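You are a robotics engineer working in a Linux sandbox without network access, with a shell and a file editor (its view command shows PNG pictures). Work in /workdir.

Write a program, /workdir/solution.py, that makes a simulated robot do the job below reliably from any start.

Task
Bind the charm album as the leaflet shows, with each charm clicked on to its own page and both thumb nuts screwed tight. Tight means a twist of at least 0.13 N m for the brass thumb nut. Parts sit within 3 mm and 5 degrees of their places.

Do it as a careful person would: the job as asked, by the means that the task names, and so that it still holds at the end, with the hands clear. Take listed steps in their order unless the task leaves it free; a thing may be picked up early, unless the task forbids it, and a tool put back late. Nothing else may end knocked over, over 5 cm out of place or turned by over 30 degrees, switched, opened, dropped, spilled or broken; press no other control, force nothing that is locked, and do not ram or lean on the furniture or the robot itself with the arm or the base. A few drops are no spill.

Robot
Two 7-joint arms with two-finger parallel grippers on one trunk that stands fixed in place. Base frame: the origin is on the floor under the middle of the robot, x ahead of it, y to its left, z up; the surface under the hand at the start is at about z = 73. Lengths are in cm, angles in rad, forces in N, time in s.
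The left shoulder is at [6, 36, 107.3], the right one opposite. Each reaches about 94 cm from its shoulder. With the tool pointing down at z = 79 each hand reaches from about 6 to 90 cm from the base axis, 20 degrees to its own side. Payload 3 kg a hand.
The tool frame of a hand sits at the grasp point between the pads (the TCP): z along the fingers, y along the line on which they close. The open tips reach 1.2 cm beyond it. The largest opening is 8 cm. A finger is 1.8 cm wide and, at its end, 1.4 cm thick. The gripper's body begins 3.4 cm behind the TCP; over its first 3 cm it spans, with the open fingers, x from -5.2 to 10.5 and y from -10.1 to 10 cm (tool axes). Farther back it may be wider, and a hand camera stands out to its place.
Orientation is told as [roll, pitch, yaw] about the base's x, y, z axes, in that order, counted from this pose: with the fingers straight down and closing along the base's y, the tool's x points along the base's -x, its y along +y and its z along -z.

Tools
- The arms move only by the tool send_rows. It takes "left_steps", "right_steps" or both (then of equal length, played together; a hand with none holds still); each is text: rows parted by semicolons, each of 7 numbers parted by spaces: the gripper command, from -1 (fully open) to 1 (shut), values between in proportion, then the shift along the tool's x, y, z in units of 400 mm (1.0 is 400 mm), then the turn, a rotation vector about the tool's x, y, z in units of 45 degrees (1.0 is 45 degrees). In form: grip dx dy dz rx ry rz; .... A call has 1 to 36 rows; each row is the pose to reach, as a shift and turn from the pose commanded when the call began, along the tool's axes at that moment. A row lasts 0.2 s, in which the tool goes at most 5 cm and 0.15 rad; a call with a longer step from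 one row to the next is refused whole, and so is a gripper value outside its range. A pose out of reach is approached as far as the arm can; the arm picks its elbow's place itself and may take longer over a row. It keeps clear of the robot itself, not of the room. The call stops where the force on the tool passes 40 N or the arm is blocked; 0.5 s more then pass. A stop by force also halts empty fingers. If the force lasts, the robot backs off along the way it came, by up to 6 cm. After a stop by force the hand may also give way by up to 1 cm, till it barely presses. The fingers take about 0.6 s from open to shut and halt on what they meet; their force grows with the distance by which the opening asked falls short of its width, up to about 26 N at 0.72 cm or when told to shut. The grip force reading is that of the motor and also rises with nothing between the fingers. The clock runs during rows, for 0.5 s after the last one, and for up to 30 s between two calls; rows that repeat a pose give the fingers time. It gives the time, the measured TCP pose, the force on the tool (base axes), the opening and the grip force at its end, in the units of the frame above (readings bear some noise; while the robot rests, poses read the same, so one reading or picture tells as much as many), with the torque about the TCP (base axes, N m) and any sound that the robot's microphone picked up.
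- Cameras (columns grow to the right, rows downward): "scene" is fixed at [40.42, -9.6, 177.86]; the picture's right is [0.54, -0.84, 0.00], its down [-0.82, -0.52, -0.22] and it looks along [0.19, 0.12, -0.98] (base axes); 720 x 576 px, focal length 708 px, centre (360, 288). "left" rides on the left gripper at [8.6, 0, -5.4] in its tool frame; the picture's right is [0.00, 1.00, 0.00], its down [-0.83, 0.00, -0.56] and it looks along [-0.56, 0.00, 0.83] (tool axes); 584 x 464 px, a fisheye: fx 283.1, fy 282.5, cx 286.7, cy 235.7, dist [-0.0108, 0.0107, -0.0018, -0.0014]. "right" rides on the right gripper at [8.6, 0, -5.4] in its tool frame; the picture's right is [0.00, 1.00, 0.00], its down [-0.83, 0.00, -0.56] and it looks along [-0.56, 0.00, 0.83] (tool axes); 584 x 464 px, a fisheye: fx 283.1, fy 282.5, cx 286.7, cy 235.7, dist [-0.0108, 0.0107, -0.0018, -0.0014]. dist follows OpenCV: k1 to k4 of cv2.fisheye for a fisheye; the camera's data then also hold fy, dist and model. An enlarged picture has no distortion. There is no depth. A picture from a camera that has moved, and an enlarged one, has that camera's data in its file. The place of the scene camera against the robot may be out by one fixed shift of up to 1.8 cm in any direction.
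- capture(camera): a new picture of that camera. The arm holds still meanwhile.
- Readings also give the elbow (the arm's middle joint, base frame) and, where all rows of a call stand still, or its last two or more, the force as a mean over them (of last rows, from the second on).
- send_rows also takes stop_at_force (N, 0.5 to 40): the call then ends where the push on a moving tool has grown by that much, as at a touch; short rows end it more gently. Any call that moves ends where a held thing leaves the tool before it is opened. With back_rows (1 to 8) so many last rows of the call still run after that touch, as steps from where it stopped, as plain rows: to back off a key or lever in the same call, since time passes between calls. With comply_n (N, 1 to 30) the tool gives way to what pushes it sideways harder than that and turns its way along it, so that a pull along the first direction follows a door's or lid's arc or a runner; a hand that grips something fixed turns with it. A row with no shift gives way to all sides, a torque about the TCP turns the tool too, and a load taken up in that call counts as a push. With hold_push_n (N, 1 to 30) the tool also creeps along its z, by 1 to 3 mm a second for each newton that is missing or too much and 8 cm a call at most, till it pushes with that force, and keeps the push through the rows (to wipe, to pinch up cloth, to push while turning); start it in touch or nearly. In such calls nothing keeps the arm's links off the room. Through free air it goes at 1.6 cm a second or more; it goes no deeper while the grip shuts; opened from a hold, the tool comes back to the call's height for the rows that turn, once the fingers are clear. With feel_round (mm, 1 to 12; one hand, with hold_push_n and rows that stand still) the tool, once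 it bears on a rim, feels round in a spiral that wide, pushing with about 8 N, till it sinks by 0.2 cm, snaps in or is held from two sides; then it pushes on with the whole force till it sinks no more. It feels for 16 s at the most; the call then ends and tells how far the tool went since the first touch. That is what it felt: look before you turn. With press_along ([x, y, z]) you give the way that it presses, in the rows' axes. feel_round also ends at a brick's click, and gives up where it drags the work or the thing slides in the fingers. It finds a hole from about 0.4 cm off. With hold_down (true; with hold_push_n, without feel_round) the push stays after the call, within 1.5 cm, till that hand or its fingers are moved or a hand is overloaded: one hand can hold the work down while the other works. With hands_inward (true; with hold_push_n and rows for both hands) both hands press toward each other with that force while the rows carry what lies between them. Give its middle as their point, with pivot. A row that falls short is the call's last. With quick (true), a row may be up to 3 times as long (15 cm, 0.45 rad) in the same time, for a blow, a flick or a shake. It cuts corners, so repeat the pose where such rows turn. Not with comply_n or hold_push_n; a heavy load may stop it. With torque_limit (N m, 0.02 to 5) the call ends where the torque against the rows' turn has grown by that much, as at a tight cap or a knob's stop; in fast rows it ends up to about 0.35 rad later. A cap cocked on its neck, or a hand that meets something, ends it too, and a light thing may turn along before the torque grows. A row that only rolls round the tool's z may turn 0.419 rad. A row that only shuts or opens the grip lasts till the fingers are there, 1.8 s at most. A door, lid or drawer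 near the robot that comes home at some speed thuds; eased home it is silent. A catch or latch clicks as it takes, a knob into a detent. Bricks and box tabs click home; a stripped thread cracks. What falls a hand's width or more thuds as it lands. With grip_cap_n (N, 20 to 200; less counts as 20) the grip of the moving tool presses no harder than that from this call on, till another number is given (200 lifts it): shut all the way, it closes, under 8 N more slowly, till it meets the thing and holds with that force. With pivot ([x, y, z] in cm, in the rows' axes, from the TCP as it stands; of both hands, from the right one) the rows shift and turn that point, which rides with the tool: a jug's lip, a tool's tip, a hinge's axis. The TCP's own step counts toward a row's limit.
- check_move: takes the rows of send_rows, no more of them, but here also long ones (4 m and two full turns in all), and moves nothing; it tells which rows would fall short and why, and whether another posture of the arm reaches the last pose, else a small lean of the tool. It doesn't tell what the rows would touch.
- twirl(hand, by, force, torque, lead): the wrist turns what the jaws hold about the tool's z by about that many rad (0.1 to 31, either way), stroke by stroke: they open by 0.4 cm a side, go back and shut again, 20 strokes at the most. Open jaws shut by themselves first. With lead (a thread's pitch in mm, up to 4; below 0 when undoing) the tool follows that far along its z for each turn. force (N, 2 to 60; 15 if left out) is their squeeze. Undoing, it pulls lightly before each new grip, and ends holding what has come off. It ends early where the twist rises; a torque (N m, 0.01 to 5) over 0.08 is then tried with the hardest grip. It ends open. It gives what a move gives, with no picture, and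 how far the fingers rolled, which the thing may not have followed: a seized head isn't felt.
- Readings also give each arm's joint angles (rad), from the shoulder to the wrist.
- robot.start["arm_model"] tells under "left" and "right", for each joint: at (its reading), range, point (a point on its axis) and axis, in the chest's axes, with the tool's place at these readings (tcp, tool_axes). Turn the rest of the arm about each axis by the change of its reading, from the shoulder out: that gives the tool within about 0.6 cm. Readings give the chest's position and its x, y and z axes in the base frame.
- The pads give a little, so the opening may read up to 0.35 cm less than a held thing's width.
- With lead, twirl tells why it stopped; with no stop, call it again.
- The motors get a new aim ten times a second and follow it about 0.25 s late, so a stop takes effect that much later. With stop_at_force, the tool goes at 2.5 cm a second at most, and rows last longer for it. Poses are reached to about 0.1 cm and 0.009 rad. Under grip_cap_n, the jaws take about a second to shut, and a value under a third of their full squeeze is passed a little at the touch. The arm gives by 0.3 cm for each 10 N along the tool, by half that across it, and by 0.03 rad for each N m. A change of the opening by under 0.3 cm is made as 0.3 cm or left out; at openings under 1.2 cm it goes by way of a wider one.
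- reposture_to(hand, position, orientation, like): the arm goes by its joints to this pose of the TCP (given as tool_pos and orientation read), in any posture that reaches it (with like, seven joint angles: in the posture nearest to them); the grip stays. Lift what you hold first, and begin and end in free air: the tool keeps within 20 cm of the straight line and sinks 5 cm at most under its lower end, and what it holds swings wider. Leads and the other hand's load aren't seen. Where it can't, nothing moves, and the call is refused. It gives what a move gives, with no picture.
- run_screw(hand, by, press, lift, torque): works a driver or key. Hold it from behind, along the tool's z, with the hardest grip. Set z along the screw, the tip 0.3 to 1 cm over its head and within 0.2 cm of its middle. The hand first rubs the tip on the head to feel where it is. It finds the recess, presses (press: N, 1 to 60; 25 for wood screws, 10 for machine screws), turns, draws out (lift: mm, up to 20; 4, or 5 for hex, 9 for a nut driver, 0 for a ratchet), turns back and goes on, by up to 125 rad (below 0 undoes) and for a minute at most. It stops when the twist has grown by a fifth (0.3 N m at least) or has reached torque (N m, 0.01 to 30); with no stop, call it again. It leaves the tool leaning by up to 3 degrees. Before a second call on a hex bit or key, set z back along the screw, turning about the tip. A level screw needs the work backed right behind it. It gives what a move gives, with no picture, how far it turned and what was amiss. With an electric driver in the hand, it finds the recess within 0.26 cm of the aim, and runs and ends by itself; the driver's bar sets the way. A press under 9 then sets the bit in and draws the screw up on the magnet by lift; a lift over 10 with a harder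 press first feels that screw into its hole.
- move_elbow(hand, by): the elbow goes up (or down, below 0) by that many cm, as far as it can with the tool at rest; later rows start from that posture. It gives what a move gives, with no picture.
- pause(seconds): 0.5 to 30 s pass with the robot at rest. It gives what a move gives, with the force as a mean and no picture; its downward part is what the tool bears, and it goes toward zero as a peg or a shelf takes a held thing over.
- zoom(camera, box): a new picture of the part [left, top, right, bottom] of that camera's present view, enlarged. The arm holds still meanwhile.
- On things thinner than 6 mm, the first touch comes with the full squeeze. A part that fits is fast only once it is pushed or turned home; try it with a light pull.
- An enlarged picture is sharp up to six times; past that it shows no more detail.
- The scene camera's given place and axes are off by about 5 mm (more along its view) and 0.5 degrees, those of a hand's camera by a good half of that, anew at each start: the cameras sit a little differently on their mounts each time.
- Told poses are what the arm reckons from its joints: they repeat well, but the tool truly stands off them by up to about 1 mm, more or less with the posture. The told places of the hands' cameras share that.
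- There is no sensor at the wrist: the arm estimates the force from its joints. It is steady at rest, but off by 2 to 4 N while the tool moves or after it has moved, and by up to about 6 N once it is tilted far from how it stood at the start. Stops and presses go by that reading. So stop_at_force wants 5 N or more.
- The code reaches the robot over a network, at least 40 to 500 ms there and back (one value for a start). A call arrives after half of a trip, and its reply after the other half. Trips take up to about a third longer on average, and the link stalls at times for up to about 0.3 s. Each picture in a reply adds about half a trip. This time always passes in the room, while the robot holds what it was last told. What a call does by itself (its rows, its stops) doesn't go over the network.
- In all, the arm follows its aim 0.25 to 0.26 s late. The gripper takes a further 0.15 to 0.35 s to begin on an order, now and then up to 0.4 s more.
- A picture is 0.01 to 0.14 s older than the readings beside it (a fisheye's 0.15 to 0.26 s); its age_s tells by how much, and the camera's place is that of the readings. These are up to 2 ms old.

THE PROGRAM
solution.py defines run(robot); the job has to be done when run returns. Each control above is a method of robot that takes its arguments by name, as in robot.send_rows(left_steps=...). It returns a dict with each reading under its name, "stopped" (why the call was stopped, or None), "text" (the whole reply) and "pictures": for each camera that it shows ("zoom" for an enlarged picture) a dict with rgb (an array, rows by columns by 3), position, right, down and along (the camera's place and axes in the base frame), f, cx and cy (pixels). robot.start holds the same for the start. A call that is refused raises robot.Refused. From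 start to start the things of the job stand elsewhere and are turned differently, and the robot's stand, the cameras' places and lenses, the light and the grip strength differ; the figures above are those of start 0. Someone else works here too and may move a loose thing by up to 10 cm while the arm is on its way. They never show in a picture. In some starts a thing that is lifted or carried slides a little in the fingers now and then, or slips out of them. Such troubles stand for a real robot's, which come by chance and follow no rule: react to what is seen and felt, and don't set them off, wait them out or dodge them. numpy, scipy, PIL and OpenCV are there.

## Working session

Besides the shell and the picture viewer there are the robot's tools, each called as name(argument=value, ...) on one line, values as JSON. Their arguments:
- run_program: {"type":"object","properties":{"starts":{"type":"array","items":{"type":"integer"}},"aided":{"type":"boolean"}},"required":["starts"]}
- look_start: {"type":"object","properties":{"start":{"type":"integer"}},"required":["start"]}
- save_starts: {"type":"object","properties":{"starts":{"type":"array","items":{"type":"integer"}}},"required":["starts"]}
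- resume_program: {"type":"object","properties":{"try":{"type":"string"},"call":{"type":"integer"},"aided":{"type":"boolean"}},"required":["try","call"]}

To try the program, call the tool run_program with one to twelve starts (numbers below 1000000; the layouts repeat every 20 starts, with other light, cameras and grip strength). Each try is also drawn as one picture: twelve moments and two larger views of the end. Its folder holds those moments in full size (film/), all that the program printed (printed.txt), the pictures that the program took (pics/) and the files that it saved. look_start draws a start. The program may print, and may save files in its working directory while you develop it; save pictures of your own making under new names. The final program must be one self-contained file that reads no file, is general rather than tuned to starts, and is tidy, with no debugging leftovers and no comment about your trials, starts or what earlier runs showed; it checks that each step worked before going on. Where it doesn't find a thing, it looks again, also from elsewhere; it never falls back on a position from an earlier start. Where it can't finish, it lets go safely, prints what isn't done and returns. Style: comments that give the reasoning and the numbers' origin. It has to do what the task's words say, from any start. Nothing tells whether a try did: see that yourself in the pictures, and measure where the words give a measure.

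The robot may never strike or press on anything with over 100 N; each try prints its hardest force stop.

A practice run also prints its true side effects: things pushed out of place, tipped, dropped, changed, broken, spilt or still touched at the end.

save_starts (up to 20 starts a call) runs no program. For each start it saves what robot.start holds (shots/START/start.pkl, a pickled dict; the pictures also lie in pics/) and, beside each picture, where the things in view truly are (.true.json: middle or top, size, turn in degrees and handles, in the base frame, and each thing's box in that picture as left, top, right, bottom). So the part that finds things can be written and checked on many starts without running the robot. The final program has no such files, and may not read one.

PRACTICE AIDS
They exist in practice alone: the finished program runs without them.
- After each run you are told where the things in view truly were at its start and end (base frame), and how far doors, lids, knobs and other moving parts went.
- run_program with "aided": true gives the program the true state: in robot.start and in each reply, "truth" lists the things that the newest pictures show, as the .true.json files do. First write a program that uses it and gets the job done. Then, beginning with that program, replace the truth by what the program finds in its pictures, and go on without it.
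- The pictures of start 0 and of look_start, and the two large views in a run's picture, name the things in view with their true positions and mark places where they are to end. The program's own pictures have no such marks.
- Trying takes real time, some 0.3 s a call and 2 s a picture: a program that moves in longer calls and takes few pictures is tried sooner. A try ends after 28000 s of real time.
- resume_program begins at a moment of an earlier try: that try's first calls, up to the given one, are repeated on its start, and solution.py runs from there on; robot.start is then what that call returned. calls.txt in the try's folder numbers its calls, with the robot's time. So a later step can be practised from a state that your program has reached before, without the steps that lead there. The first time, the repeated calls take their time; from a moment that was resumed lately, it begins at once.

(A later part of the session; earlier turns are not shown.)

```bash
cd /workdir && cat src/s3*.py src/s4*.py
```

```text
# --------------------------------------------------------------------------- hands

DOWN = pose(rotation=np.diag([-1.0, 1.0, -1.0]))
TIP = 1.2
OPEN, SHUT = 8.0, 0.0


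def tool_pose(position, yaw=0.0, swing=(0, 0, 0)):
    """The tool pointing down, turned by yaw (degrees), then leant by a level rotation vector."""
    return twist(np.r_[position, swing]) @ turn("z", yaw) @ DOWN


def swing_of(tool):
    axis = np.cross(-UP, tool[:3, 2])
    return axis / max(norm(axis), 1e-9) * np.arctan2(norm(axis), -tool[2, 2])


# The hand as boxes (low corner, high corner) in the tool's frame, measured in the other hand's pictures:
# the body in two steps, the block on its back, the camera and its stalk, and the wrist.
BODY = [((-1.9, -10.2, -5.5), (1.9, 10.2, -3.4)), ((-2.8, -10.4, -11.0), (2.8, 10.4, -5.5)),
        ((-5.2, -1.8, -8.5), (-2.8, 1.8, -4.3)), ((7.2, -2.2, -8.4), (10.9, 2.2, -4.6)),
        ((2.8, -0.8, -10.0), (7.2, 0.8, -7.0)), ((-4.4, -4.4, -14.0), (4.4, 4.4, -10.7)),
        ((-8.0, -9.0, -24.0), (8.0, 9.0, -14.0))]


def finger_boxes(gap, thick, top, end, wide=0.9):
    return [((-wide, gap / 2, top), (wide, gap / 2 + thick, end)),
            ((-wide, -gap / 2 - thick, top), (wide, -gap / 2, end))]


def finger_ends(gap):
    return finger_boxes(gap, 1.4, -0.6, TIP)


def finger_roots(gap):
    return finger_boxes(gap, 2.6, -3.4, -0.6, wide=1.05)


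def pad_edges(gap):
    """The edges of the open pads that the hand's own camera sees, as fitted in enlarged pictures."""
    ends = np.array([((0.845, 0.98, -0.4), (0.845, 0.98, 0.85)), ((0.75, 0.83, -0.59), (-0.7, 0.83, -0.59)),
                     ((-0.895, 0.2, -0.56), (-0.895, 0.6, -0.56)),
                     ((0.845, 0.25, 0.985), (0.845, 0.75, 0.985))]) + (0, gap / 2, 0)
    return Lines(np.vstack([ends, ends * (1, -1, 1)]), 0.06)


class Hand:
    """One arm with its gripper and camera."""

    def __init__(self, robot, side):
        self.robot, self.side, self.sign = robot, side, 1 if side == "left" else -1
        self.shoulder = (np.array(robot.start["chest position"])
                         + robot.start["arm_model"][side]["point"][0] @ np.array(robot.start["chest axes"]))
        self.lens = robot.start["pictures"][side]
        # What it holds: the part, its pose in the tool's frame and its width between the jaws.
        self.opening, self.part, self.load, self.width = OPEN, None, None, None
        self.sounds, self.beyond = [], []
        self.home = tool_pose((self.shoulder[0] + 36, self.shoulder[1] + 16 * self.sign, self.shoulder[2] - 2))
        self.note(robot.start)
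        self.mount = inv(self.tool) @ camera_pose(self.lens)

    def note(self, reply):
        angles = reply[self.side + "_orientation"]
        self.tool = pose(reply[self.side + "_tool_pos"], Rotation.from_euler("xyz", angles).as_matrix()) @ DOWN
        self.gap = reply[self.side + "_finger_gap"]
        self.roll = self.sign * (np.degrees(reply[self.side + "_joint angles"][6]) + 45)
        self.sounds += re.findall(r"\w+", str(reply.get("heard", "")))
        self.reply = reply
        return reply["stopped"]

    def ask(self, control, **arguments):
        try:
            return getattr(self.robot, control)(**arguments)
        except self.robot.Refused as refusal:
            raise Trouble(f"the {self.side} arm refused {control}: {refusal}") from refusal

    def holds(self):
        """The pads give by up to 0.35 cm, and they sink between a charm's teeth by a little more."""
        return self.part is not None and self.width - 0.65 < self.gap < self.width + 0.3

    def check_grip(self):
        if self.part and not self.holds():
            raise Trouble(f"the {self.part.name} is not in the {self.side} hand as it should be")

    def is_out(self):
        return apart(self.tool, self.home)[0] > 2

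    def wrist(self, tool):
        """The tool's yaw, and how far that is from the middle of the last joint's range.

        That joint runs from -209 to 119 degrees, so its middle is 45 degrees off the arm's own heading.
        """
        out = tool[:2, 3] - self.shoulder[:2]
        middle = np.degrees(np.arctan2(out[1], out[0])) - 45 * self.sign
        near = self.roll if tool is self.tool else 0.0
        off = near + wrap(heading(twist(np.r_[0, 0, 0, -swing_of(tool)]) @ tool @ DOWN) - middle - near)
        return middle + off, off

    def stretch(self, tool):
        """Shoulder to wrist, which is 21 cm behind the TCP and 8.8 cm off the tool's axis (arm_model)."""
        out = tool[:3, 3] - 21 * tool[:3, 2] - self.shoulder
        along = out @ tool[:3, 2]
        return np.hypot(along, norm(out - along * tool[:3, 2]) - 8.8)

    def reaches(self, tool):
        """Within the arm's 72 cm and the last joint's range, with some to spare, and not where it fell short."""
        return (self.stretch(tool) < 70.0 and abs(self.wrist(tool)[1]) < 150
                and not any(np.less(apart(tool, other), (7, 12)).all() for other in self.beyond))

    def way(self, stops, step, spin):
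        """Poses through the stops, at most step cm and spin rad apart, that keep the wrist in its range."""
        poses = []
        for a, b in zip([self.tool] + stops, stops):
            ends = np.array([np.r_[t[:3, 3], self.wrist(t)[0], swing_of(t)] for t in (a, b)])
            change = ends[1] - ends[0]
            count = max(norm(change[:3]) / step, (np.radians(abs(change[3])) + norm(change[4:])) / spin)
            between = np.linspace(*ends, int(count) + 2)[1:]
            poses += [tool_pose(row[:3], row[3], row[4:]) for row in between]
        return poses

    def rows(self, poses):
        units = np.repeat([40.0, np.pi / 4], 3)
        rows = [np.r_[1 - self.opening / 4, untwist(inv(self.tool) @ p) / units] for p in poses]
        return {self.side + "_steps": "; ".join(" ".join(f"{v:.5f}" for v in row) for row in rows)}

    def move(self, *stops, step=4.8, grip=None, **options):
        """Sets the jaws first if asked, then goes through the stops. Gives why it stopped early, or None."""
        poses = self.way(list(stops), step, 0.14) + [stops[-1]]
        if grip is not None:
            self.opening, poses = grip, [self.tool] * 2 + poses
        while poses:
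            # A row's turn is counted from the call's start, so a call has to end short of a half turn.
            count = next((i for i, p in enumerate(poses[:36]) if apart(self.tool, p)[1] > 160), 36)
            stopped = self.note(self.ask("send_rows", **self.rows(poses[:count]), **options))
            if stopped:
                return stopped
            poses = poses[count:]
        return None

    def touch(self, *stops, step=0.3):
        """Moves gently, and stops at a push of 7 N: the force reading itself wanders by up to 4."""
        return self.move(*stops, step=step, stop_at_force=7)

    def screens(self, tool):
        """Boxes that hide things from the camera: the fingers, the gripper's body and, last, what they hold."""
        boxes = np.array(finger_ends(self.gap) + finger_roots(self.gap) + BODY[:2])
        screens = [(tool @ pose((low + high) / 2), (high - low) / 2 + 0.08) for low, high in boxes]
        return screens + ([(tool @ self.load, self.part.shape.box() + 0.15)] if self.part else [])

    def picture(self, box=None):
        """A view placed by the arm's own reading, so that seeing and moving share their errors."""
        if box is None:
            picture = self.ask("capture", camera=self.side)["pictures"][self.side]
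        else:
            picture = self.ask("zoom", camera=self.side, box=box)["pictures"]["zoom"]
        return View(picture, self.tool @ self.mount, self.screens(self.tool))

    def look(self, points, margin):
        """An enlarged picture that takes in the points with a margin (cm) round them."""
        corners = (np.reshape(points, (-1, 1, 3)) + margin * np.vstack([np.eye(3), -np.eye(3)])).reshape(-1, 3)
        places = pixels(self.lens, apply(inv(self.tool @ self.mount), corners))
        size = self.lens["rgb"].shape[1::-1]
        low = np.clip(places.min(0), 0, np.subtract(size, 40))
        high = np.clip(places.max(0), low + 40, size)
        return self.picture([int(v) for v in (*low, *high)])


def fit_mount(mount, pads, pad_shots, page, page_shots):
    """Where a camera truly sits on its hand. A shot is a view with the tool's pose.

    The pads, which ride with the tool, fix the camera's place; a page that lies level and is seen from
    several places fixes how it is turned. Gives the mount, the page's pose and the share of edges that fit.
    """
    for reach in REACHES:
        traced = []
        for shape, (view, tool) in [(pads, s) for s in pad_shots] + [(PAGE, s) for s in page_shots]:
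            view.camera = tool @ mount
            frame = page if shape is PAGE else tool
            points, tangents = visible_edges(shape, frame, view)
            planes, found = view.trace(apply(frame, points), tangents @ frame[:3, :3].T,
                                       reach if shape is PAGE else min(reach, 0.07))
            traced.append((shape, tool, points[found], planes[found]))

        def changed(x):
            return mount @ twist(x[:6]), page @ twist([*x[6:9], 0, 0, x[9]])

        def misses(x):
            camera, lying = changed(x)
            return np.concatenate([
                (apply(inv(camera) @ (inv(tool) @ lying if shape is PAGE else np.eye(4)), points) * planes).sum(1)
                for shape, tool, points, planes in traced] + [0.01 * x])

        fit = least_squares(misses, np.zeros(10), loss="cauchy", f_scale=reach / 4)
        mount, page = changed(fit.x)
    return mount, page, float(np.mean(np.abs(fit.fun) < 0.03))


# --------------------------------------------------------------------------- the bench and its heights

TABLE_HEIGHT = 73.0
# The board's frame has the album's axes; its origin is the middle of the back cover's top in the jig.
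BOARD_Z, TABLE_Z, RAILS_Z, JIG_Z = -0.6, -1.7, 0.3, 0.4
BOARD_LOW, BOARD_HIGH = np.array([-40.0, -17.65]), np.array([40.0, 13.35])
# The leaflet is a sheet that leans back from its foot; its frame is the middle of that foot.
LEAFLET_WIDTH, LEAFLET_LENGTH, LEAFLET_SLOPE, LEAFLET_Z = 42.4, 30.3, 60.0, -1.3

# Ranges of hue (degrees), saturation and lightness as View.tones gives them, against the board's grey.
# Each is the measured colour with some 10 degrees and a third to spare. Brass also shows as a pale glare.
COLOURS = {
    "wood": [(53, 70, 0.40, 0.74, 0.6, 1.6)], "brass": [(66, 88, 0.76, 2.0, 0.4, 2.5), (72, 100, 0.2, 2.0, 1.5, 3.0)],
    "purple": [(-55, -20, 0.25, 0.8, 0.4, 1.6)], "white": [(-180, 180, 0.0, 0.18, 1.3, 3.0)],
    "teal": [(-176, -146, 0.33, 1.0, 0.5, 1.6)], "red": [(22, 42, 0.85, 2.5, 0.3, 1.2)],
    "blue": [(-142, -112, 0.3, 1.1, 0.5, 1.4)], "yellow": [(68, 88, 0.8, 2.5, 0.6, 1.8)],
    "green": [(96, 135, 0.3, 1.0, 0.5, 1.3)], "pink": [(8, 42, 0.25, 0.7, 1.0, 2.0)],
    "black": [(-180, 180, 0.0, 0.45, 0.2, 0.66)],
}
# The leaflet's leaves from the bottom up: the page, the place of its rails on the board, and its charm.
# A strip goes under each page.
LEAVES = [("blue", (20, 8), "gold ring", "brass", RING), ("yellow", (-20, -1.5), "purple flower", "purple", FLOWER),
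          ("green", (20, -11), "white hexagon", "white", HEXAGON), ("pink", (-20, 8), "teal sun", "teal", SUN),
          ("black", (20, -1.5), "red cog", "red", COG)]
LEAF = STRIP.thick + PAGE.thick
STACK = len(LEAVES) * LEAF
# A nut slips this far on to its post before the thread takes it.
NUT_ENTRY = 0.37
RAILS = {colour: pose((*place, RAILS_Z + PAGE.thick / 2)) for colour, place, *_ in LEAVES}


def block(low, high):
    return grid(*zip(low, high))


class Part:
    """One of the loose things.

    Its frame is None while it is held or lost; last is then where it was last known to be. It is rough
    while it needs a close look before it is taken. Its seat is its pose on the album or, if it has one,
    on its page. Failed lists the tool's poses at which it could not be taken.
    """

    def __init__(self, name, colour, shape, seat, page=None):
        self.name, self.colour, self.shape, self.seat, self.page = name, colour, shape, seat, page
        self.frame = self.last = None
        self.rough = self.held = self.bound = False
        self.failed = []

    def solid(self):
        return apply(self.frame, self.shape.solid)

    def lose(self, place):
        self.frame, self.last, self.held = None, place, False


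def strip_seat(level):
    return pose((SPINE_X, 0, level * LEAF + STRIP.thick / 2))


def nut_seat(foot):
    return pose((*foot, POST_HEIGHT - NUT_ENTRY + NUT.thick / 2))


@lru_cache(maxsize=None)
def skin(boxes, spacing):
    """Points over all faces of some boxes but their backs (low z, toward the wrist)."""
    points = []
    for low, high in boxes:
        inside = grid(*[np.linspace(a, b, int((b - a) / spacing) + 2) for a, b in zip(low, high)])
        points.append(inside[(np.isclose(inside, high).any(1) | np.isclose(inside, low)[:, :2].any(1))])
    return np.vstack(points)


def finger_skin(gap, spare=0.0):
    """The room that the fingers' ends sweep between a gap and that much more on each side."""
    return skin(tuple(finger_boxes(round(gap, 1), 1.4 + spare, -0.6, TIP)), 0.4)


class Terrain:
    """The height of things over the table, as a map. What clears it can come and go straight from above."""

    CELL, SIZE = 0.1, 1300

    def __init__(self, board, solids):
        self.corner = board[:2, 3] - self.CELL * self.SIZE / 2
        self.heights = np.full((self.SIZE, self.SIZE), board[2, 3] + TABLE_Z, np.float32)
        for solid in sorted(solids, key=lambda points: points[:, 2].max()):
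            hull = cv2.convexHull(self.cells(solid)[:, ::-1].astype(np.int32))
            cv2.fillConvexPoly(self.heights, hull, float(solid[:, 2].max()))
        # Sideways margins: 0.1 cm for the fingers, whose place is known best, and 0.6 cm for the rest.
        self.tight, self.wide = (cv2.dilate(self.heights, cv2.getStructuringElement(cv2.MORPH_ELLIPSE, (n, n)))
                                 for n in (3, 13))

    def cells(self, points):
        return np.clip(np.rint((points[..., :2] - self.corner) / self.CELL).astype(int), 0, self.SIZE - 1)

    def sunk(self, points, heights):
        """How far the deepest of the points (last axis but one) lies under the map."""
        cells = self.cells(points)
        return (heights[cells[..., 0], cells[..., 1]] - points[..., 2]).max(-1)

    def body_lift(self, tool):
        return self.sunk(apply(tool, skin(tuple(BODY), 0.8)), self.wide) + 0.3

    def lift(self, tool, gap, spare=0.0):
        """How far the hand would have to rise from that pose to touch nothing; below 0 it is clear."""
        roots = skin(tuple(finger_roots(round(gap + 2 * spare, 1))), 0.4)
        return max(self.sunk(apply(tool, finger_skin(gap, round(spare, 1))), self.tight),
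                   self.sunk(apply(tool, roots), self.tight) + 0.2, self.body_lift(tool))

    def crowding(self, tool):
        """A small cost for a pose whose body stands over something near, as the posts."""
        return 0.3 * max(0.0, 2 + self.body_lift(tool))


class Bench:
    """What is known of the work place."""

    def __init__(self):
        self.strips = [Part("spine strip", "wood", STRIP, strip_seat(len(LEAVES) - 1)) for _ in LEAVES]
        self.pages = [Part(colour + " page", colour, PAGE, pose(UP * ((level + 1) * LEAF - PAGE.thick / 2)))
                      for level, colour in enumerate(RAILS)]
        # In the leaflet a corner or tooth of each charm points along its page; the cog's is 12.75 degrees off.
        on_pin = pose((PIN_X, 0, (PAGE.thick + COG.thick) / 2))
        self.charms = [Part(name, colour, shape, on_pin @ turn("z", 12.75 * (shape is COG)), page)
                       for (_, _, name, colour, shape), page in zip(LEAVES, self.pages)]
        self.nuts = [Part("thumb nut", "brass", NUT, nut_seat(foot)) for foot in PAGE.holes[:2]]
        self.parts = self.pages + self.nuts + self.charms + self.strips
        self.board = self.album = self.leaflet = None

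    def seat(self, part):
        if part.page is None:
            return self.album @ part.seat
        return (part.page.frame if part.page.bound else self.seat(part.page)) @ part.seat

    def stack(self):
        """How high the album's spine is so far."""
        return sum(part.shape.thick for part in self.strips + self.pages if part.bound)

    def loose(self):
        return [part for part in self.parts if part.frame is not None and not part.bound]

    def greys(self):
        """Points all over the board, whose grey is the measure for colours."""
        return apply(self.board, grid(span(39, 1), np.arange(-17, 13), [BOARD_Z]))

    def floor(self, place):
        """The height of the board or, beside it, of the table."""
        inside = apply(inv(self.board), (*place[:2], 0))[:2]
        on_board = (inside > BOARD_LOW).all() and (inside < BOARD_HIGH).all()
        return self.board[2, 3] + (BOARD_Z if on_board else TABLE_Z)

    def bears(self, shape, frame):
        """Whether a part can lie like that: flat, with its middle borne and no corner inside the board."""
        under = frame[2, 3] - shape.thick / 2
        floors = [self.floor(corner) for corner in apply(frame, at_height(0.85 * shape.corners))]
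        return tilt(frame) < 4 and abs(under - self.floor(frame[:3, 3])) < 0.4 and under > max(floors) - 0.4

    def jig_solids(self):
        """The jig's corner blocks, the back cover with its charm, and the posts."""
        blocks = [block((4.3, 1.0, BOARD_Z), (7.1, 3.8, JIG_Z)) * (*sides, 1) for sides in grid((1, -1), (1, -1))]
        cover = [PAGE.solid - UP * PAGE.thick / 2, COG.solid + (PIN_X, 0, COG.thick / 2)]
        for hole in PAGE.holes[:2]:
            ring = hole + polar(POST_RADIUS, np.arange(0, 360, 45))
            cover.append(np.vstack([at_height(ring), at_height(ring, POST_HEIGHT)]))
        return [apply(self.board, solid) for solid in blocks] + [apply(self.album, solid) for solid in cover]

    def leaflet_solids(self):
        """The leaflet in narrow bands. Till it is found, it counts as a wall along the board's far edge."""
        frame, half = self.leaflet, LEAFLET_WIDTH / 2
        if frame is None:
            frame, half = self.board @ pose((0, BOARD_HIGH[1] + 1, LEAFLET_Z)), BOARD_HIGH[0]
        return [apply(frame @ turn("x", LEAFLET_SLOPE), block((-half, up - 0.25, -0.5), (half, up, 0)))
                for up in np.arange(0.25, LEAFLET_LENGTH + 0.25, 0.25)]

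    def terrain(self, without=(), more=()):
        solids = [apply(self.board, block((*BOARD_LOW, TABLE_Z), (*BOARD_HIGH, BOARD_Z)))]
        solids += [apply(self.board @ rails, block((-5.5, -2.5, -1), (5.5, 2.5, -PAGE.thick / 2)))
                   for rails in RAILS.values()]
        solids += self.jig_solids() + self.leaflet_solids() + list(more)
        for part in self.parts:
            if part not in without and part.frame is not None:
                solids.append(part.solid())
                if part.shape is PAGE:
                    solids.append(apply(part.frame, block((PIN_X - 0.25, -0.25, 0),
                                                          (PIN_X + 0.25, 0.25, PAGE.thick / 2 + PIN_HEIGHT))))
        return Terrain(self.board, solids)
```

```bash
cd /workdir && cat src/s5*.py
```

```text
# --------------------------------------------------------------------------- choosing grasps

# tool: the pose at which the jaws shut; width: the part between them; spare: the room on each side before;
# load: the part's pose in the tool's frame once the jaws have squared it up.
Grasp = namedtuple("Grasp", "cost hand tool width spare load")
LEANS = (0, 10, -10, 20, -20, 30, -30, 40, -40)
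# Places (x, z) on the pad at which the middle of a part's wall may lie. The pad spans 1.8 by 1.7 cm.
BITES = grid(span(0.6, 0.2), [0], np.arange(0.35, 1.11, 0.05))
# Opening of each jaw on letting go.
RELEASE = 0.3


def is_flat(frame):
    return tilt(frame) < 4


def upright(frame):
    return frame if frame[2, 2] >= 0 else frame @ turn("x", 180)


def leant(yaw, lean):
    """The tool turned by yaw, then leant about its closing line, which thus stays level."""
    return turn("z", yaw) @ DOWN @ turn("y", lean)


def strain(hand, tool):
    """The cost of a pose near the end of the arm's reach or the wrist's range, where it is least exact."""
    return max(0.0, hand.stretch(tool) - 66) / 2 + (hand.wrist(tool)[1] / 130) ** 4


def best_bite(part, terrain, turned, pinch):
    """Sets the turned tool on a pinch (a frame whose x runs through both walls) as deep as there is room."""
    shape, rotation, middle = part.shape, turned[:3, :3], pinch[:3, 3]
    half = (apply(inv(pinch), part.solid())[:, 0]).max()
    width = 2 * np.abs((part.solid() - middle) @ rotation[:, 1]).max()
    walls = BITES + np.array([[1], [-1]])[:, None] * (half * pinch[:3, 0] @ rotation) * (1, 0, 1)
    fits = ((np.abs(walls[..., 0]) < 0.65) & (np.abs(walls[..., 2] - 0.35) < 0.76)).all(0)
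    costs = 4 * norm(walls - (0, 0, 0.35), axis=2).max(0) + 2 * np.abs(BITES[:, 0])
    places = middle - BITES @ rotation.T
    usual = middle - 0.8 * rotation[:, 2]
    fits &= places[:, 2] > usual[2] + terrain.body_lift(pose(usual, rotation))
    if is_flat(part.frame):
        # On the album the tips have to stay over what the part is put on; beside a page there is room.
        lowest = places[:, 2] + (finger_skin(width) @ rotation[2]).min()
        under = {PAGE: -0.55 - 3 * abs(rotation[2, 1]), STRIP: 0.08, NUT: 0.24}.get(shape, 0.14)
        fits &= lowest > middle[2] - shape.thick / 2 + under
    options = []
    for spare, price in ((0.7, 0.0), (0.4, 1.0), (0.2, 3.0)):
        sunk = terrain.sunk(places[fits][:, None] + finger_skin(width, spare) @ rotation.T, terrain.tight)
        options += [(cost + price, place, spare) for cost, place, depth in zip(costs[fits], places[fits], sunk)
                    if depth < (-0.03 if shape is PAGE else -0.08)]
        if options:
            break
    if not options:
        return None
    cost, place, spare = min(options, key=lambda option: option[0])
    tool = pose(place, rotation)
    held = inv(tool) @ pinch
    squared = twist(np.r_[held[:3, 3], np.cross(held[:3, 0], (0, np.sign(held[1, 0]), 0))]) @ pose(rotation=held[:3, :3])
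    return Grasp(cost, None, tool, width, spare, squared @ inv(pinch) @ part.frame)


def grasps(part, hands, terrain):
    """The ways to take a part that touch nothing else, cheapest first."""
    found = []
    for number, (angle, offset) in enumerate(part.shape.pinches):
        pinch = part.frame @ turn("z", angle) @ pose((0, offset, 0))
        slope = np.degrees(np.arcsin(abs(pinch[2, 0])))
        if slope > (35 if part.shape is STRIP else 16):
            continue
        # A strip or a page is best held by its first pinch, which runs through both holes: then a
        # push of the posts can't pivot it between the pads.
        price = slope / 5 + (3 + abs(offset) / 2 if number and len(part.shape.holes) > 1 else 0)
        # Across a page the hand is 20 cm wide; rolled a little, it gains room from the leaflet.
        rolls = (0, 5, -5) if part.shape is PAGE and not number else [0]
        for side, lean, roll in grid((90, -90), LEANS[:-2] if part.shape is PAGE else LEANS, rolls):
            turned = leant(heading(pinch) + side, lean) @ turn("x", roll)
            near = pose(pinch[:3, 3]) @ turned @ pose((0, 0, -0.8))
            able = [hand for hand in hands if hand.reaches(near)]
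            grasp = able and terrain.body_lift(near) < 0.6 and best_bite(part, terrain, turned, pinch)
            if grasp and terrain.lift(grasp.tool, grasp.width, grasp.spare) < 0:
                again = sum(np.less(apart(grasp.tool, tool), (1.5, 25)).all() for tool in part.failed)
                cost = grasp.cost + price + (lean / 20) ** 2 + abs(roll) + 4 * again
                found += [grasp._replace(cost=cost + strain(hand, grasp.tool), hand=hand) for hand in able]
    return sorted(found, key=lambda grasp: grasp.cost)


def entry(part):
    """How high over its seat a part is when it first meets the posts or the pin."""
    return PIN_HEIGHT if part.page else POST_HEIGHT - part.seat[2, 3] + part.shape.thick / 2


def placing(part, hand, load, width, seat, terrain):
    """The best way to bring a held part to its seat, or None.

    Gives the cost, the tool's pose with the part on the seat, and how far over that the hand has to let
    go because its body would meet the posts. Once past their ledge, a strip or a page slides down by
    itself; a charm or a nut has to be brought all the way.
    """
    shape = part.shape
    most = np.clip(entry(part) - LEDGE - 0.4, 0.65, 2.2) if len(shape.holes) > 1 else 0.0
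    if shape is NUT and (tilt(load) > 3 or norm(load[:2, 3]) > 0.2):
        return None
    if shape is PAGE and abs(apply(inv(load), (0, 0, 0.4))[0] - SPINE_X) > 1.2:
        return None
    options = []
    for spin in np.arange(0, 360, shape.period or 15):
        # Strips, charms and nuts are alike on both faces.
        tool = seat @ turn("z", spin) @ inv(load if load[2, 2] < 0 or shape is PAGE else load @ turn("x", 180))
        if tool[2, 2] > -0.7 or abs(tool[2, 1]) > 0.15 or not hand.reaches(tool):
            continue
        short = max(0.0, terrain.lift(tool, width, RELEASE))
        if short <= most:
            turning = apart(hand.tool, tool)[1] / 60 if hand.part else 0.0
            options.append((strain(hand, tool) + short + terrain.crowding(tool) + turning, tool, short))
    return min(options, key=lambda option: option[0], default=None)


def levelling(load):
    """The leans at which a held part may be let go over the board, best first, with its tilt then.

    From 35 degrees even a nut, the tallest part, still falls on to its face.
    """
    options = [(lean, tilt(leant(0, lean) @ load)) for lean in range(-40, 41, 2)]
    return sorted((option for option in options if option[1] < 35), key=lambda option: option[1] + option[0] ** 2 / 100)


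def direct_plans(part, seat, terrain, options):
    """Those of the grasps from which the part can go straight to its seat, with the cost of that added."""
    best = np.inf
    for grasp in options:
        if grasp.cost > best:
            break
        way = placing(part, grasp.hand, grasp.load, grasp.width, seat, terrain)
        if way:
            best = min(best, grasp.cost + way[0])
            yield grasp._replace(cost=grasp.cost + way[0])


def plans(part, hands, seat, terrain):
    """Grasps for a part, best first. One after which it has to be laid down and taken anew costs 8 more."""
    options = grasps(part, hands, terrain)
    found = list(direct_plans(part, seat, terrain, options[:60]))
    for grasp in options[:40]:
        if found and grasp.cost + 8 > min(other.cost for other in found):
            break
        for _, left in levelling(grasp.load)[:1]:
            found.append(grasp._replace(cost=grasp.cost + 8 + left / 10 + (20 if part.shape is PAGE else 0)))
    return sorted(found, key=lambda grasp: grasp.cost)


def way_out(part, grasp, bench):
    """The sideways shift that a part needs before it can rise, as when it lies under a page's corner."""
    terrain = bench.terrain(without=[part])
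    roofs = Terrain(bench.board, [page.solid() for page in bench.loose() if page.shape is PAGE and page is not part])
    top = at_height(part.solid()[:, :2], part.solid()[:, 2].max())
    for shift in at_height(np.vstack([(0, 0)] + [polar(far, np.arange(0, 360, 30)) for far in (0.4, 0.8, 1.3, 2)])):
        if roofs.sunk(top + shift, roofs.tight) < 0 and terrain.lift(pose(shift) @ grasp.tool, grasp.width) < 0:
            return shift
    return np.zeros(3)


def resting_places(part, hand, bench):
    """Where the hand can lay its part on the board with room for the fingers all round, nearest first.

    Each is the tool's pose on letting go, and the part's pose once it has fallen flat.
    """
    terrain, shape = bench.terrain(), part.shape
    places = apply(bench.board, grid(span(36, 2), np.arange(-14, 8, 1.5), [BOARD_Z]))
    room = grid(*[np.linspace(-half, half, int(4 * half)) for half in shape.box()[:2] + 2.2], [0.1 - shape.thick / 2])
    lean = next((lean for lean, _ in levelling(hand.load)), 0)
    options = []
    for yaw in range(0, 360, 30):
        held = leant(yaw, lean) @ hand.load
        fallen = turn("z", heading(held))
        # The part's lowest corner comes to 0.1 cm over the board.
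        height = 0.1 - (shape.solid @ held[2, :3]).min()
        around = places[:, None] + UP * shape.thick / 2 + apply(fallen, room)
        for place in places[terrain.sunk(around, terrain.tight) < 0]:
            tool = pose(place + UP * height - held[:3, 3]) @ leant(yaw, lean)
            cost = norm(place - hand.tool[:3, 3]) / 20 + norm(place - bench.board[:3, 3]) / 10 + strain(hand, tool)
            options.append((cost + apart(tool, hand.tool)[1] / 90, tool, pose(place + UP * shape.thick / 2) @ fallen))
    for _, tool, frame in sorted(options, key=lambda option: option[0]):
        lift = terrain.lift(tool, hand.width, RELEASE) + 0.1
        if lift < 0.9 and hand.reaches(tool) and bench.bears(shape, frame):
            yield raised(tool, max(0.0, lift)), frame
```

```bash
cd /workdir && cat src/s6*.py src/s7*.py
```

```text
# --------------------------------------------------------------------------- finding things

def outline(corners, frame):
    ends = apply(frame, at_height(corners))
    return list(zip(ends, np.roll(ends, -1, 0)))


# The board's rim with the back cover and the pages on their rails; a page that is gone does little harm.
BOARD_EDGES = Lines(outline(block(BOARD_LOW, BOARD_HIGH)[[0, 1, 3, 2]], pose(UP * BOARD_Z))
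                    + outline(PAGE.corners, np.eye(4))
                    + [edge for rails in RAILS.values() for edge in outline(PAGE.corners, raised(rails, 0.15))], 1.0)
# The leaflet's foot and sides, and the printed lines between its panels.
LEAFLET_EDGES = Lines(apply(turn("x", LEAFLET_SLOPE), np.array(
    [((-21.2, y, 0), (21.2, y, 0)) for y in (0, 0.7, 9.4)]
    + [((x, 0, 0), (x, 18, 0)) for x in (-21.2, -20.2, -12.1, -4.0, 8.1, 20.3, 21.2)])), 0.6)


def coloured(view, colour, greys):
    """A mask of the picture's places that have that colour."""
    tones = view.tones(greys)
    mask = np.zeros(tones[0].shape, bool)
    for ranges in COLOURS[colour]:
        mask |= np.all([(tone >= low) & (tone <= high)
                        for tone, low, high in zip(tones, ranges[::2], ranges[1::2])], 0)
    if colour == "white":
        # The table is nearly as light, so white has to stand out from any longer patch or band through it.
        size = int(5 * view.scale(greys.mean(0))) | 1
        ground = np.max([cv2.morphologyEx(tones[2], cv2.MORPH_OPEN, line.astype(np.uint8)) for line in
                         (np.ones((1, size)), np.ones((size, 1)), np.eye(size), np.eye(size)[::-1])], 0)
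        mask &= tones[2] - ground > 0.15
    return mask.astype(np.float32)


def colour_map(views, colour, places, greys, known=()):
    """Which of the places (rows x columns x 3) some view shows in that colour, apart from known solids."""
    result = np.zeros(places.shape[:2], np.float32)
    for view in views:
        mask = coloured(view, colour, greys)
        for solid in known:
            hull = cv2.convexHull(np.clip(view.project(solid), -3000, 3000).astype(np.int32))
            cv2.fillConvexPoly(mask, hull, 0)
            cv2.polylines(mask, [hull], True, 0, 1 + int(0.5 * view.scale(solid.mean(0))))
        spots = view.project(places)
        seen = cv2.remap(mask, spots.astype(np.float32), None, cv2.INTER_LINEAR, borderValue=0)
        result = np.maximum(result, seen)
    return result


def sheet(xs, ys, z):
    return grid(xs, ys, [z]).reshape(len(xs), len(ys), 3)


def find_board(views, table):
    """The board's pose to a centimetre or so, from the pattern of its four bright pages; or None."""
    cell = 0.5
    places = sheet(np.arange(15, 115, cell), np.arange(-75, 75, cell), table - TABLE_Z + RAILS_Z + PAGE.thick)
    greys = places[::8, ::8].reshape(-1, 3)
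    maps = {colour: cv2.blur(colour_map(views, colour, places, greys), (25, 12))
            for colour in ("blue", "yellow", "green", "pink")}
    best = (0.0, None)
    for yaw in span(30, 1) - 90:
        total = sum(np.roll(maps[colour], -np.rint(apply(turn("z", yaw), RAILS[colour][:3, 3])[:2] / cell).astype(int),
                            (0, 1)) for colour in maps)
        at = np.unravel_index(total.argmax(), total.shape)
        if total[at] > best[0]:
            best = total[at], pose((*(places[at][:2] - (cell / 2, 0)), table - TABLE_Z)) @ turn("z", yaw)
    # A whole page counts about 0.8, so this asks for more than two of them.
    return best[1] if best[0] > 1.8 else None


def fit_board(views, board):
    frames = [raised(board, z) @ turn("z", yaw) for z, yaw in grid(span(0.3, 0.3), span(2, 0.5))]
    frame, share = locate(BOARD_EDGES, views, frames, grid(span(1.6, 0.2), span(1.6, 0.2), [0]),
                          LEVEL * (1, 1, 5, 0.01, 0.01, 1), 0.2, 2)
    return frame if share > 0.5 else None


def fit_leaflet(views, board):
    frames = [board @ pose((x, y, LEAFLET_Z)) @ turn("z", yaw)
              for x, y, yaw in grid(span(12, 4), BOARD_HIGH[1] + np.array([2, 6]), span(10, 1))]
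    frame, share = locate(LEAFLET_EDGES, views, frames, grid(span(2, 0.25), span(2, 0.25), [0]),
                          LEVEL * (1, 1, 0.1, 0.01, 0.01, 1), 0.25, 5)
    return frame if share > 0.45 else None


def fit_loose(bench, part, views, place, reach, close=False):
    """Fits a part within reach (cm) of a place: lying flat on the board or the table, or else any way up.

    Gives its pose, the share of its edge that fits, the share of its face that has its colour, and
    whether it is the flat fit.
    """
    shape = part.shape
    around = place + shape.radius * np.vstack([np.eye(3), -np.eye(3)])
    views = sorted((view for view in views if view.shows(around).mean() > 0.6),
                   key=lambda view: norm(view.camera[:2, 3] - place[:2]))[:2]
    if not views:
        return None, 0.0, 0.0, False
    masks = [coloured(view, part.colour, bench.greys()) for view in views]

    def fill(frame):
        face = apply(frame, shape.solid * (0.75, 0.75, 0.5))
        return np.mean([sample(mask, view.project(face)[None]).mean() for mask, view in zip(masks, views)])

    frames = spins(shape, pose((*place[:2], bench.floor(place) + shape.thick / 2)))
    flat, flat_share = locate(shape, views, frames, grid(span(reach, 0.12), span(reach, 0.12), [0]), LEVEL, 0.12)
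    borne = bench.bears(shape, flat)
    flat = levelled(flat, bench.floor(flat[:3, 3]) + shape.thick / 2)
    if not borne or flat_share < (0.8 if close else 0.7):
        step = 0.15 if close and shape is not PAGE else 0.2
        shifts = grid(span(reach, step), span(reach, step), span(1.0, 1.5 * step))
        # Seen edge on, a rim is easily taken for the board's edge, so the colour has a say too.
        frame, share = locate(shape, views, any_way_up(shape, place, 2.5 * step), shifts, LOOSE, step, 8,
                              bonus=lambda frame: 0.6 * fill(frame))
        for _ in range(2 * close):
            frame, share = max((frame, share), refine(shape, views, frame, LOOSE, (0.3, 0.25) + REACHES),
                               key=lambda fit: fit[1])
        if not borne or share > flat_share + 0.05:
            return frame, share, fill(frame), False
    return flat, flat_share, fill(flat), True


def fit_seated(part, seat, views):
    """Fits a part on or over its seat. Gives its pose and the share of its edge that fits.

    A strip or a page may hang on the posts, a page then with its far end down.
    """
    shape = part.shape
    frames = [seat @ turn("z", yaw) for yaw in (span(2, 1) if shape is PAGE else [0])]
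    if len(shape.holes) > 1:
        holes = pose((shape.holes[0, 0], 0, 0))
        frames += [raised(seat, height) @ holes @ turn("y", droop) @ inv(holes)
                   for height in np.arange(0.2, entry(part) + 0.3, 0.2)
                   for droop in (np.arange(0, min(7 * height, 20) + 1, 1.5) if shape is PAGE else [0])]
    return locate(shape, views, frames, grid(span(0.3, 0.1), span(0.3, 0.1), [0]),
                  np.array([0.15, 0.15, 0.15, 0.03, 0.03, 0.2]), guess=seat)


def find_parts(bench, views, height=None):
    """Looks for the lost parts, first by colour, then by shape.

    Pages and the album, whose print has the parts' colours, are left out, unless a height (in the
    board's frame) is given at which to look on top of things.
    """
    cell = 0.2
    xs = np.arange(BOARD_LOW[0] - 8, BOARD_HIGH[0] + 12, cell)
    ys = np.arange(BOARD_LOW[1] - 6, BOARD_HIGH[1] + 10, cell)
    places = apply(bench.board, sheet(xs, ys, BOARD_Z + 0.4 if height is None else height))
    for colour in dict.fromkeys(part.colour for part in bench.parts):
        lost = sorted((part for part in bench.parts if part.colour == colour and part.frame is None and not part.held),
                      key=lambda part: part.last is None)
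        if not lost:
            continue
        known = [part.solid() for part in bench.parts if part.frame is not None
                 and (height is None or part.colour == colour and not part.bound)]
        known += [np.vstack(bench.leaflet_solids()[::20])] + (bench.jig_solids() if height is None else [])
        seen = colour_map(views, colour, places, bench.greys(), known)
        kinds = {part.shape: part for part in lost}
        radius = max(shape.radius for shape in kinds)
        fits = []
        for _ in range(len(lost) + 3):
            cover = cv2.blur(seen, (25, 25) if PAGE in kinds else (7, 7))
            at = np.unravel_index(cover.argmax(), cover.shape)
            if cover[at] < 0.25 or sum(fit[0] > 1.1 for fit in fits) >= len(lost):
                break
            # The middle of the patch round that peak is the first guess of the part's middle.
            away = norm(places - places[at], axis=2)
            place = np.average(places.reshape(-1, 3), 0, (seen * (away < 1.3 * radius)).ravel())
            frame, share, fill, flat, shape = max(((*fit_loose(bench, part, views, place, 0.8 + radius / 4), shape)
                                                   for shape, part in kinds.items()), key=lambda fit: fit[1] + 0.1 * fit[3])
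            if share > 0.5 and fill > 0.3 and not any(part.bound and apart(part.frame, frame)[0] < 0.7
                                                      for part in bench.parts):
                fits.append((share + 0.1 * flat + 0.2 * fill, frame, flat, shape))
                seen[(np.abs(apply(inv(frame), places)) < shape.box() + (0.8, 0.8, 2.0)).all(2)] = 0
            seen[away < 1.2] = 0
        for score, frame, flat, shape in sorted(fits, key=lambda fit: -fit[0]):
            part = next((part for part in lost if part.shape is shape and part.frame is None), None)
            if part and all(other.frame is None or apart(other.frame, frame)[0] > 1.4 for other in lost):
                part.frame, part.rough = upright(frame), not flat
                debug("found", part.name, score, apply(inv(bench.board), frame[:3, 3]), tilt(frame), flat)


# --------------------------------------------------------------------------- moving and looking

class Arms:
    """The two hands over the bench. One works at a time; the other waits at its own side."""

    def __init__(self, robot):
        self.hands = [Hand(robot, "left"), Hand(robot, "right")]
        self.bench = Bench()

    def nearest(self, tool):
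        """The hand for that pose: the one at work while it reaches, else the nearer."""
        return min(self.hands, key=lambda hand: (not hand.reaches(tool), hand.stretch(tool) - 10 * hand.is_out()))

    def clearance(self, hand, tool, terrain):
        gaps = hand.gap, hand.gap if hand.part else hand.opening
        lift = terrain.lift(tool, min(gaps), abs(gaps[1] - gaps[0]) / 2)
        if hand.part:
            lift = max(lift, terrain.sunk(apply(tool @ hand.load, hand.part.shape.solid), terrain.wide))
        return -lift

    def rise(self, hand, **options):
        """Goes straight up till the hand and its load are clear of everything."""
        height = 1.6 - self.clearance(hand, hand.tool, self.bench.terrain())
        if height > 0 or options:
            hand.move(raised(hand.tool, max(height, 0.0)), step=1.5, **options)

    def travel(self, hand, goal):
        """Goes up, across and down, 1.5 cm over everything and no higher, so what slips out falls little."""
        for other in self.hands:
            if other is not hand and goal is not hand.home and other.is_out():
                self.travel(other, other.home)
        terrain = self.bench.terrain()
        stops = [hand.tool] + hand.way([goal], 3.5, 0.135)
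        fine = [hand.tool] + hand.way(stops[1:], 0.9, 0.04)
        needs = np.array([tool[2, 3] + max(0.0, 1.5 - self.clearance(hand, tool, terrain)) for tool in fine])
        reach = len(fine) // (len(stops) - 1) + 1
        for i, at in enumerate(np.linspace(0, len(fine) - 1, len(stops)).round().astype(int)):
            near = slice(max(0, at - reach), at + reach + 1)
            low = [need for need, tool in zip(needs[near], fine[near]) if need > tool[2, 3]]
            stops[i] = raised(stops[i], max(low + [stops[i][2, 3]]) - stops[i][2, 3])
        # The arm cuts corners, so it dwells at the top of a climb and of a descent.
        first = [stops[0]] * 2 if stops[0][2, 3] > hand.tool[2, 3] + 0.1 else []
        last = [stops[-1], goal] if stops[-1][2, 3] > goal[2, 3] + 0.1 else []
        stopped = hand.move(*first, *stops[1:], *last)
        hand.check_grip()
        if stopped:
            raise Trouble(f"the {hand.side} arm was stopped on its way: {stopped}")
        if np.greater(apart(hand.tool, goal), (0.7, 3)).any():
            hand.beyond.append(goal)
            raise Trouble(f"the {hand.side} arm fell short of its goal")

    def looks(self, hand, points, stance, count, margin=0.8):
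        """Pictures of the points from count places some way apart, the tool turned as in stance."""
        terrain = self.bench.terrain()
        middle = (points.max(0) + points.min(0)) / 2
        options = []
        for offset in grid(span(10, 2), span(10, 2), (11, 14, 18, 24)):
            tool = pose(middle + offset - stance[:3, :3] @ hand.mount[:3, 3], stance[:3, :3])
            camera = tool @ hand.mount
            if -offset @ camera[:3, 2] > 0.67 * norm(offset) and hand.reaches(tool):
                # Some 20 degrees off the vertical a picture shows heights and still pins the place well.
                slant = np.degrees(np.arctan2(norm(offset[:2]), offset[2]))
                aside = np.degrees(np.arccos(-offset @ camera[:3, 2] / norm(offset)))
                hidden = 1 - View(hand.lens, camera, hand.screens(tool)).shows(points, 20).mean()
                options.append((20 * hidden + abs(slant - 20) / 10 + aside / 30 + offset[2] / 4, tool))
        views, used = [], []
        for _ in range(count):
            options.sort(key=lambda option: option[0] + norm((option[1] - hand.tool)[:3, 3]) / 20)
            tool = next((tool for _, tool in options if all(norm((tool - other)[:2, 3]) > 5 for other in used)
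                         and self.clearance(hand, tool, terrain) > 1.5), None)
            if tool is None:
                break
            used.append(tool)
            self.travel(hand, tool)
            views.append(hand.look(points, margin))
        if not views:
            raise Trouble(f"the {hand.side} hand finds no place to look from")
        return views

    def overview(self, x, y, hand=None):
        """A picture some 40 cm square round that place on the board, from 38 cm up; with its hand and pose."""
        tool = tool_pose(apply(self.bench.board, (x, y - 4, 32.3)), heading(self.bench.board) + 90)
        hand = hand or self.nearest(tool)
        self.travel(hand, tool)
        # This part of the fisheye's picture lies between straight down and the fingers.
        return hand.picture([147, 0, 427, 280]), hand, hand.tool

    # ----- the first survey

    def calibrate(self, hand, page):
        """Finds the true place of a hand's camera, which is told only to about half a centimetre."""
        shots = []
        for offset in ((0, 0, 11), (-6, 5, 11), (-6, -5, 14)):
            self.travel(hand, tool_pose(page.frame[:3, 3] + offset))
            shots.append((hand.look(page.solid(), 1.8), hand.tool))
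        pads = pad_edges(hand.gap)
        sides = [View(hand.look(apply(hand.tool, (0, side * 4.6, 0.2)), 2.0).picture, hand.mount) for side in (1, -1)]
        shift, share = locate(pads, sides, [pose(p) for p in grid(*[span(1.2, 0.4)] * 3)],
                              grid(*[span(0.25, 0.05)] * 3), np.array([1, 1, 1, 0.01, 0.01, 0.01]), 0.05, 4)
        mount = inv(shift) @ hand.mount
        for view, tool in shots:
            view.camera = tool @ mount
        frames = [raised(page.frame, z) @ turn("z", yaw) for z, yaw in grid(span(0.8, 0.4), span(3, 1))]
        lying, _ = locate(PAGE, [view for view, _ in shots], frames, grid(span(1.8, 0.1), span(1.8, 0.1), [0]),
                          LEVEL * (1, 1, 5, 1, 1, 1))
        mount, lying, fit = fit_mount(mount, pads, [(view, np.eye(4)) for view in sides],
                                      levelled(lying, lying[2, 3]), shots)
        debug("calibrated", hand.side, share, fit, lying[:3, 3], untwist(inv(hand.mount) @ mount))
        if min(share, fit) < 0.7:
            return False
        hand.mount, page.frame = mount, lying
        return True

    def set_board(self, board):
        self.bench.board = self.bench.album = board
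        for page in self.bench.pages:
            page.frame = board @ RAILS[page.colour]

    def spot_board(self):
        """Finds the board roughly in both fisheyes' whole pictures, taken from well over the leaflet's top."""
        for ahead in (54, 44, 64):
            for hand in self.hands:
                hand.move(tool_pose((ahead, 24 * hand.sign, TABLE_HEIGHT + 37)), step=3.5)
            board = find_board([hand.picture() for hand in self.hands], TABLE_HEIGHT)
            if board is not None:
                return board
        raise Trouble("the board with the pages can't be found")

    def survey(self):
        """Calibrates both cameras, and finds the board, the leaflet and the loose parts."""
        bench = self.bench
        self.set_board(self.spot_board())
        shots, heights = [], []
        for hand in self.hands:
            shots += [self.overview(-x * hand.sign, -2, hand) for x in (11, 33)]
            # A black page's edges hardly show against their own shadow, so it is no good for this.
            near = sorted((page for page in bench.pages if page.colour != "black"),
                          key=lambda page: norm(page.frame[:3, 3] - hand.shoulder))[:2]
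            page = next((page for page in near * 2 if self.calibrate(hand, page)), None)
            if page is None:
                raise Trouble(f"the {hand.side} camera can't be calibrated")
            heights.append(page.frame[2, 3] - RAILS[page.colour][2, 3])
        for view, hand, tool in shots:
            view.camera = tool @ hand.mount
        views = [view for view, _, _ in shots]
        board = fit_board(views, levelled(bench.board, np.mean(heights)))
        if board is None:
            views += [self.overview(x, -6)[0] for x in (22, 0, -22)]
            board = fit_board(views, levelled(bench.board, np.mean(heights)))
        if board is None:
            raise Trouble("the board's edges can't be made out")
        self.set_board(levelled(board, np.mean(heights)))
        bench.leaflet = fit_leaflet(views, bench.board)
        debug("board", bench.board[:3, 3], heading(bench.board), bench.leaflet is not None)
        find_parts(bench, views)
        if any(part.frame is None for part in bench.parts):
            find_parts(bench, [self.overview(x, 2)[0] for x in (38, 20, 0, -20, -38)])

    # ----- single parts

    def inspect(self, part):
        """Takes a close look at a part that may lie askew. Says whether it is there."""
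        place, stance = part.frame[:3, 3], turn("z", heading(self.bench.board) + 90) @ DOWN
        hand = self.nearest(pose(place + 8 * UP) @ stance)
        views = self.looks(hand, part.solid(), stance, 2, margin=2.2)
        frame, share, fill, _ = fit_loose(self.bench, part, views, place, 1.8, close=True)
        debug("inspected", part.name, share, fill, tilt(frame) if share else 0, view=views, shape=part.shape, frame=frame)
        if share < 0.45 or fill < 0.2:
            part.lose(place)
            return False
        part.frame, part.rough = upright(frame), False
        return True

    def seek(self, part):
        """Looks for a lost part: round its last place, then all over; on the board, the pages and the album."""
        rounds = [[(x, y) for x in xs] for xs, y in (((-33, -11, 11, 33), -2), ((42, 22, 0, -22, -42), -7),
                                                     ((-27, -5, 5, 27), 3))]
        if part.last is not None:
            x, y, _ = apply(inv(self.bench.board), part.last)
            rounds.insert(0, [(x + aside, np.clip(y, -7, 3)) for aside in (-7, 7)])
        for places in rounds:
            views = [self.overview(*place)[0] for place in places]
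            debug("seek", part.name, view=views)
            for height in (None, RAILS_Z + 0.7, self.bench.stack() + 0.6):
                find_parts(self.bench, views, height)
                if part.frame is not None and self.inspect(part):
                    return
        raise Trouble(f"the {part.name} can't be found")

    def sight(self, hand, part):
        """Measures a part anew from where the hand is, since someone may have moved it."""
        view, shape = hand.look(part.solid(), 1.2), part.shape
        frames = [part.frame @ turn("z", yaw) for yaw in span(4, 1 if shape is PAGE else 4)]
        doubt = LEVEL * (1, 1, 0.4, 1, 1, 1) if is_flat(part.frame) else np.repeat([0.15, 0.1], 3)
        frame, share = locate(shape, [view], frames, grid(span(0.6, 0.1), span(0.6, 0.1), [0]), doubt, guess=part.frame)
        debug("sight", part.name, share, (frame - part.frame)[:3, 3], view=view, shape=shape, frame=frame)
        if share < 0.5:
            part.lose(part.frame[:3, 3])
            raise Trouble(f"the {part.name} is no longer where it was")
        part.frame = frame

    def weigh_up(self, hand):
        """Measures how the held part sits between the pads, as it may have turned or slid there."""
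        shape = hand.part.shape
        view = hand.look(apply(hand.tool @ hand.load, shape.solid), 1.0)
        view.screens.pop()
        load, share = held_fit(shape, view, hand.tool, hand.load)
        debug("held", hand.part.name, share, load[:3, 3], change(hand.load, load), hand.gap, tool=hand.tool, load=hand.load, view=view, shape=shape, frame=hand.tool @ load)
        if share > 0.5:
            hand.load = load
        return share > 0.5

    def find_seat(self, hand, stance):
        """Measures what the held part goes on to: the back cover has play in its jig, and a page on the posts."""
        bench, page = self.bench, hand.part.page
        album = levelled(bench.album, bench.board[2, 3])
        if page:
            shape, expected, doubt = PAGE, levelled(page.frame, (album @ page.seat)[2, 3]), LEVEL * (1, 1, 1, 4, 4, 1)
            points = apply(expected, PAGE.solid[PAGE.solid[:, 0] > -2])
        else:
            feet = [foot for foot in PAGE.holes[:2]
                    if not any(nut.bound and np.allclose(nut.seat[:2, 3], foot) for nut in bench.nuts)]
            shape, expected = Posts(feet, bench.stack()), album
            doubt = LEVEL * (1, 1, 1, 1, 1, 1 if len(feet) > 1 else 0.01)
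            heights = np.linspace(max(bench.stack(), 2.5), POST_HEIGHT, 5)
            points = apply(album, np.vstack([at_height(feet, height) for height in heights]))
        views = self.looks(hand, points, stance, 2)
        spine = pose((SPINE_X, 0, 0))
        frames = [expected @ spine @ turn("z", yaw) @ inv(spine) for yaw in span(3, 1.5)]
        frame, share = locate(shape, views, frames, grid(span(0.5, 0.05), span(0.5, 0.05), span(0.15, 0.05)),
                              doubt, 0.05, guess=expected)
        debug("seat", share, change(expected @ spine, frame @ spine), view=views, shape=shape, frame=frame)
        if share < 0.45:
            raise Trouble(f"the place for the {hand.part.name} can't be made out")
        if page:
            page.frame = frame
        else:
            bench.album = frame
```

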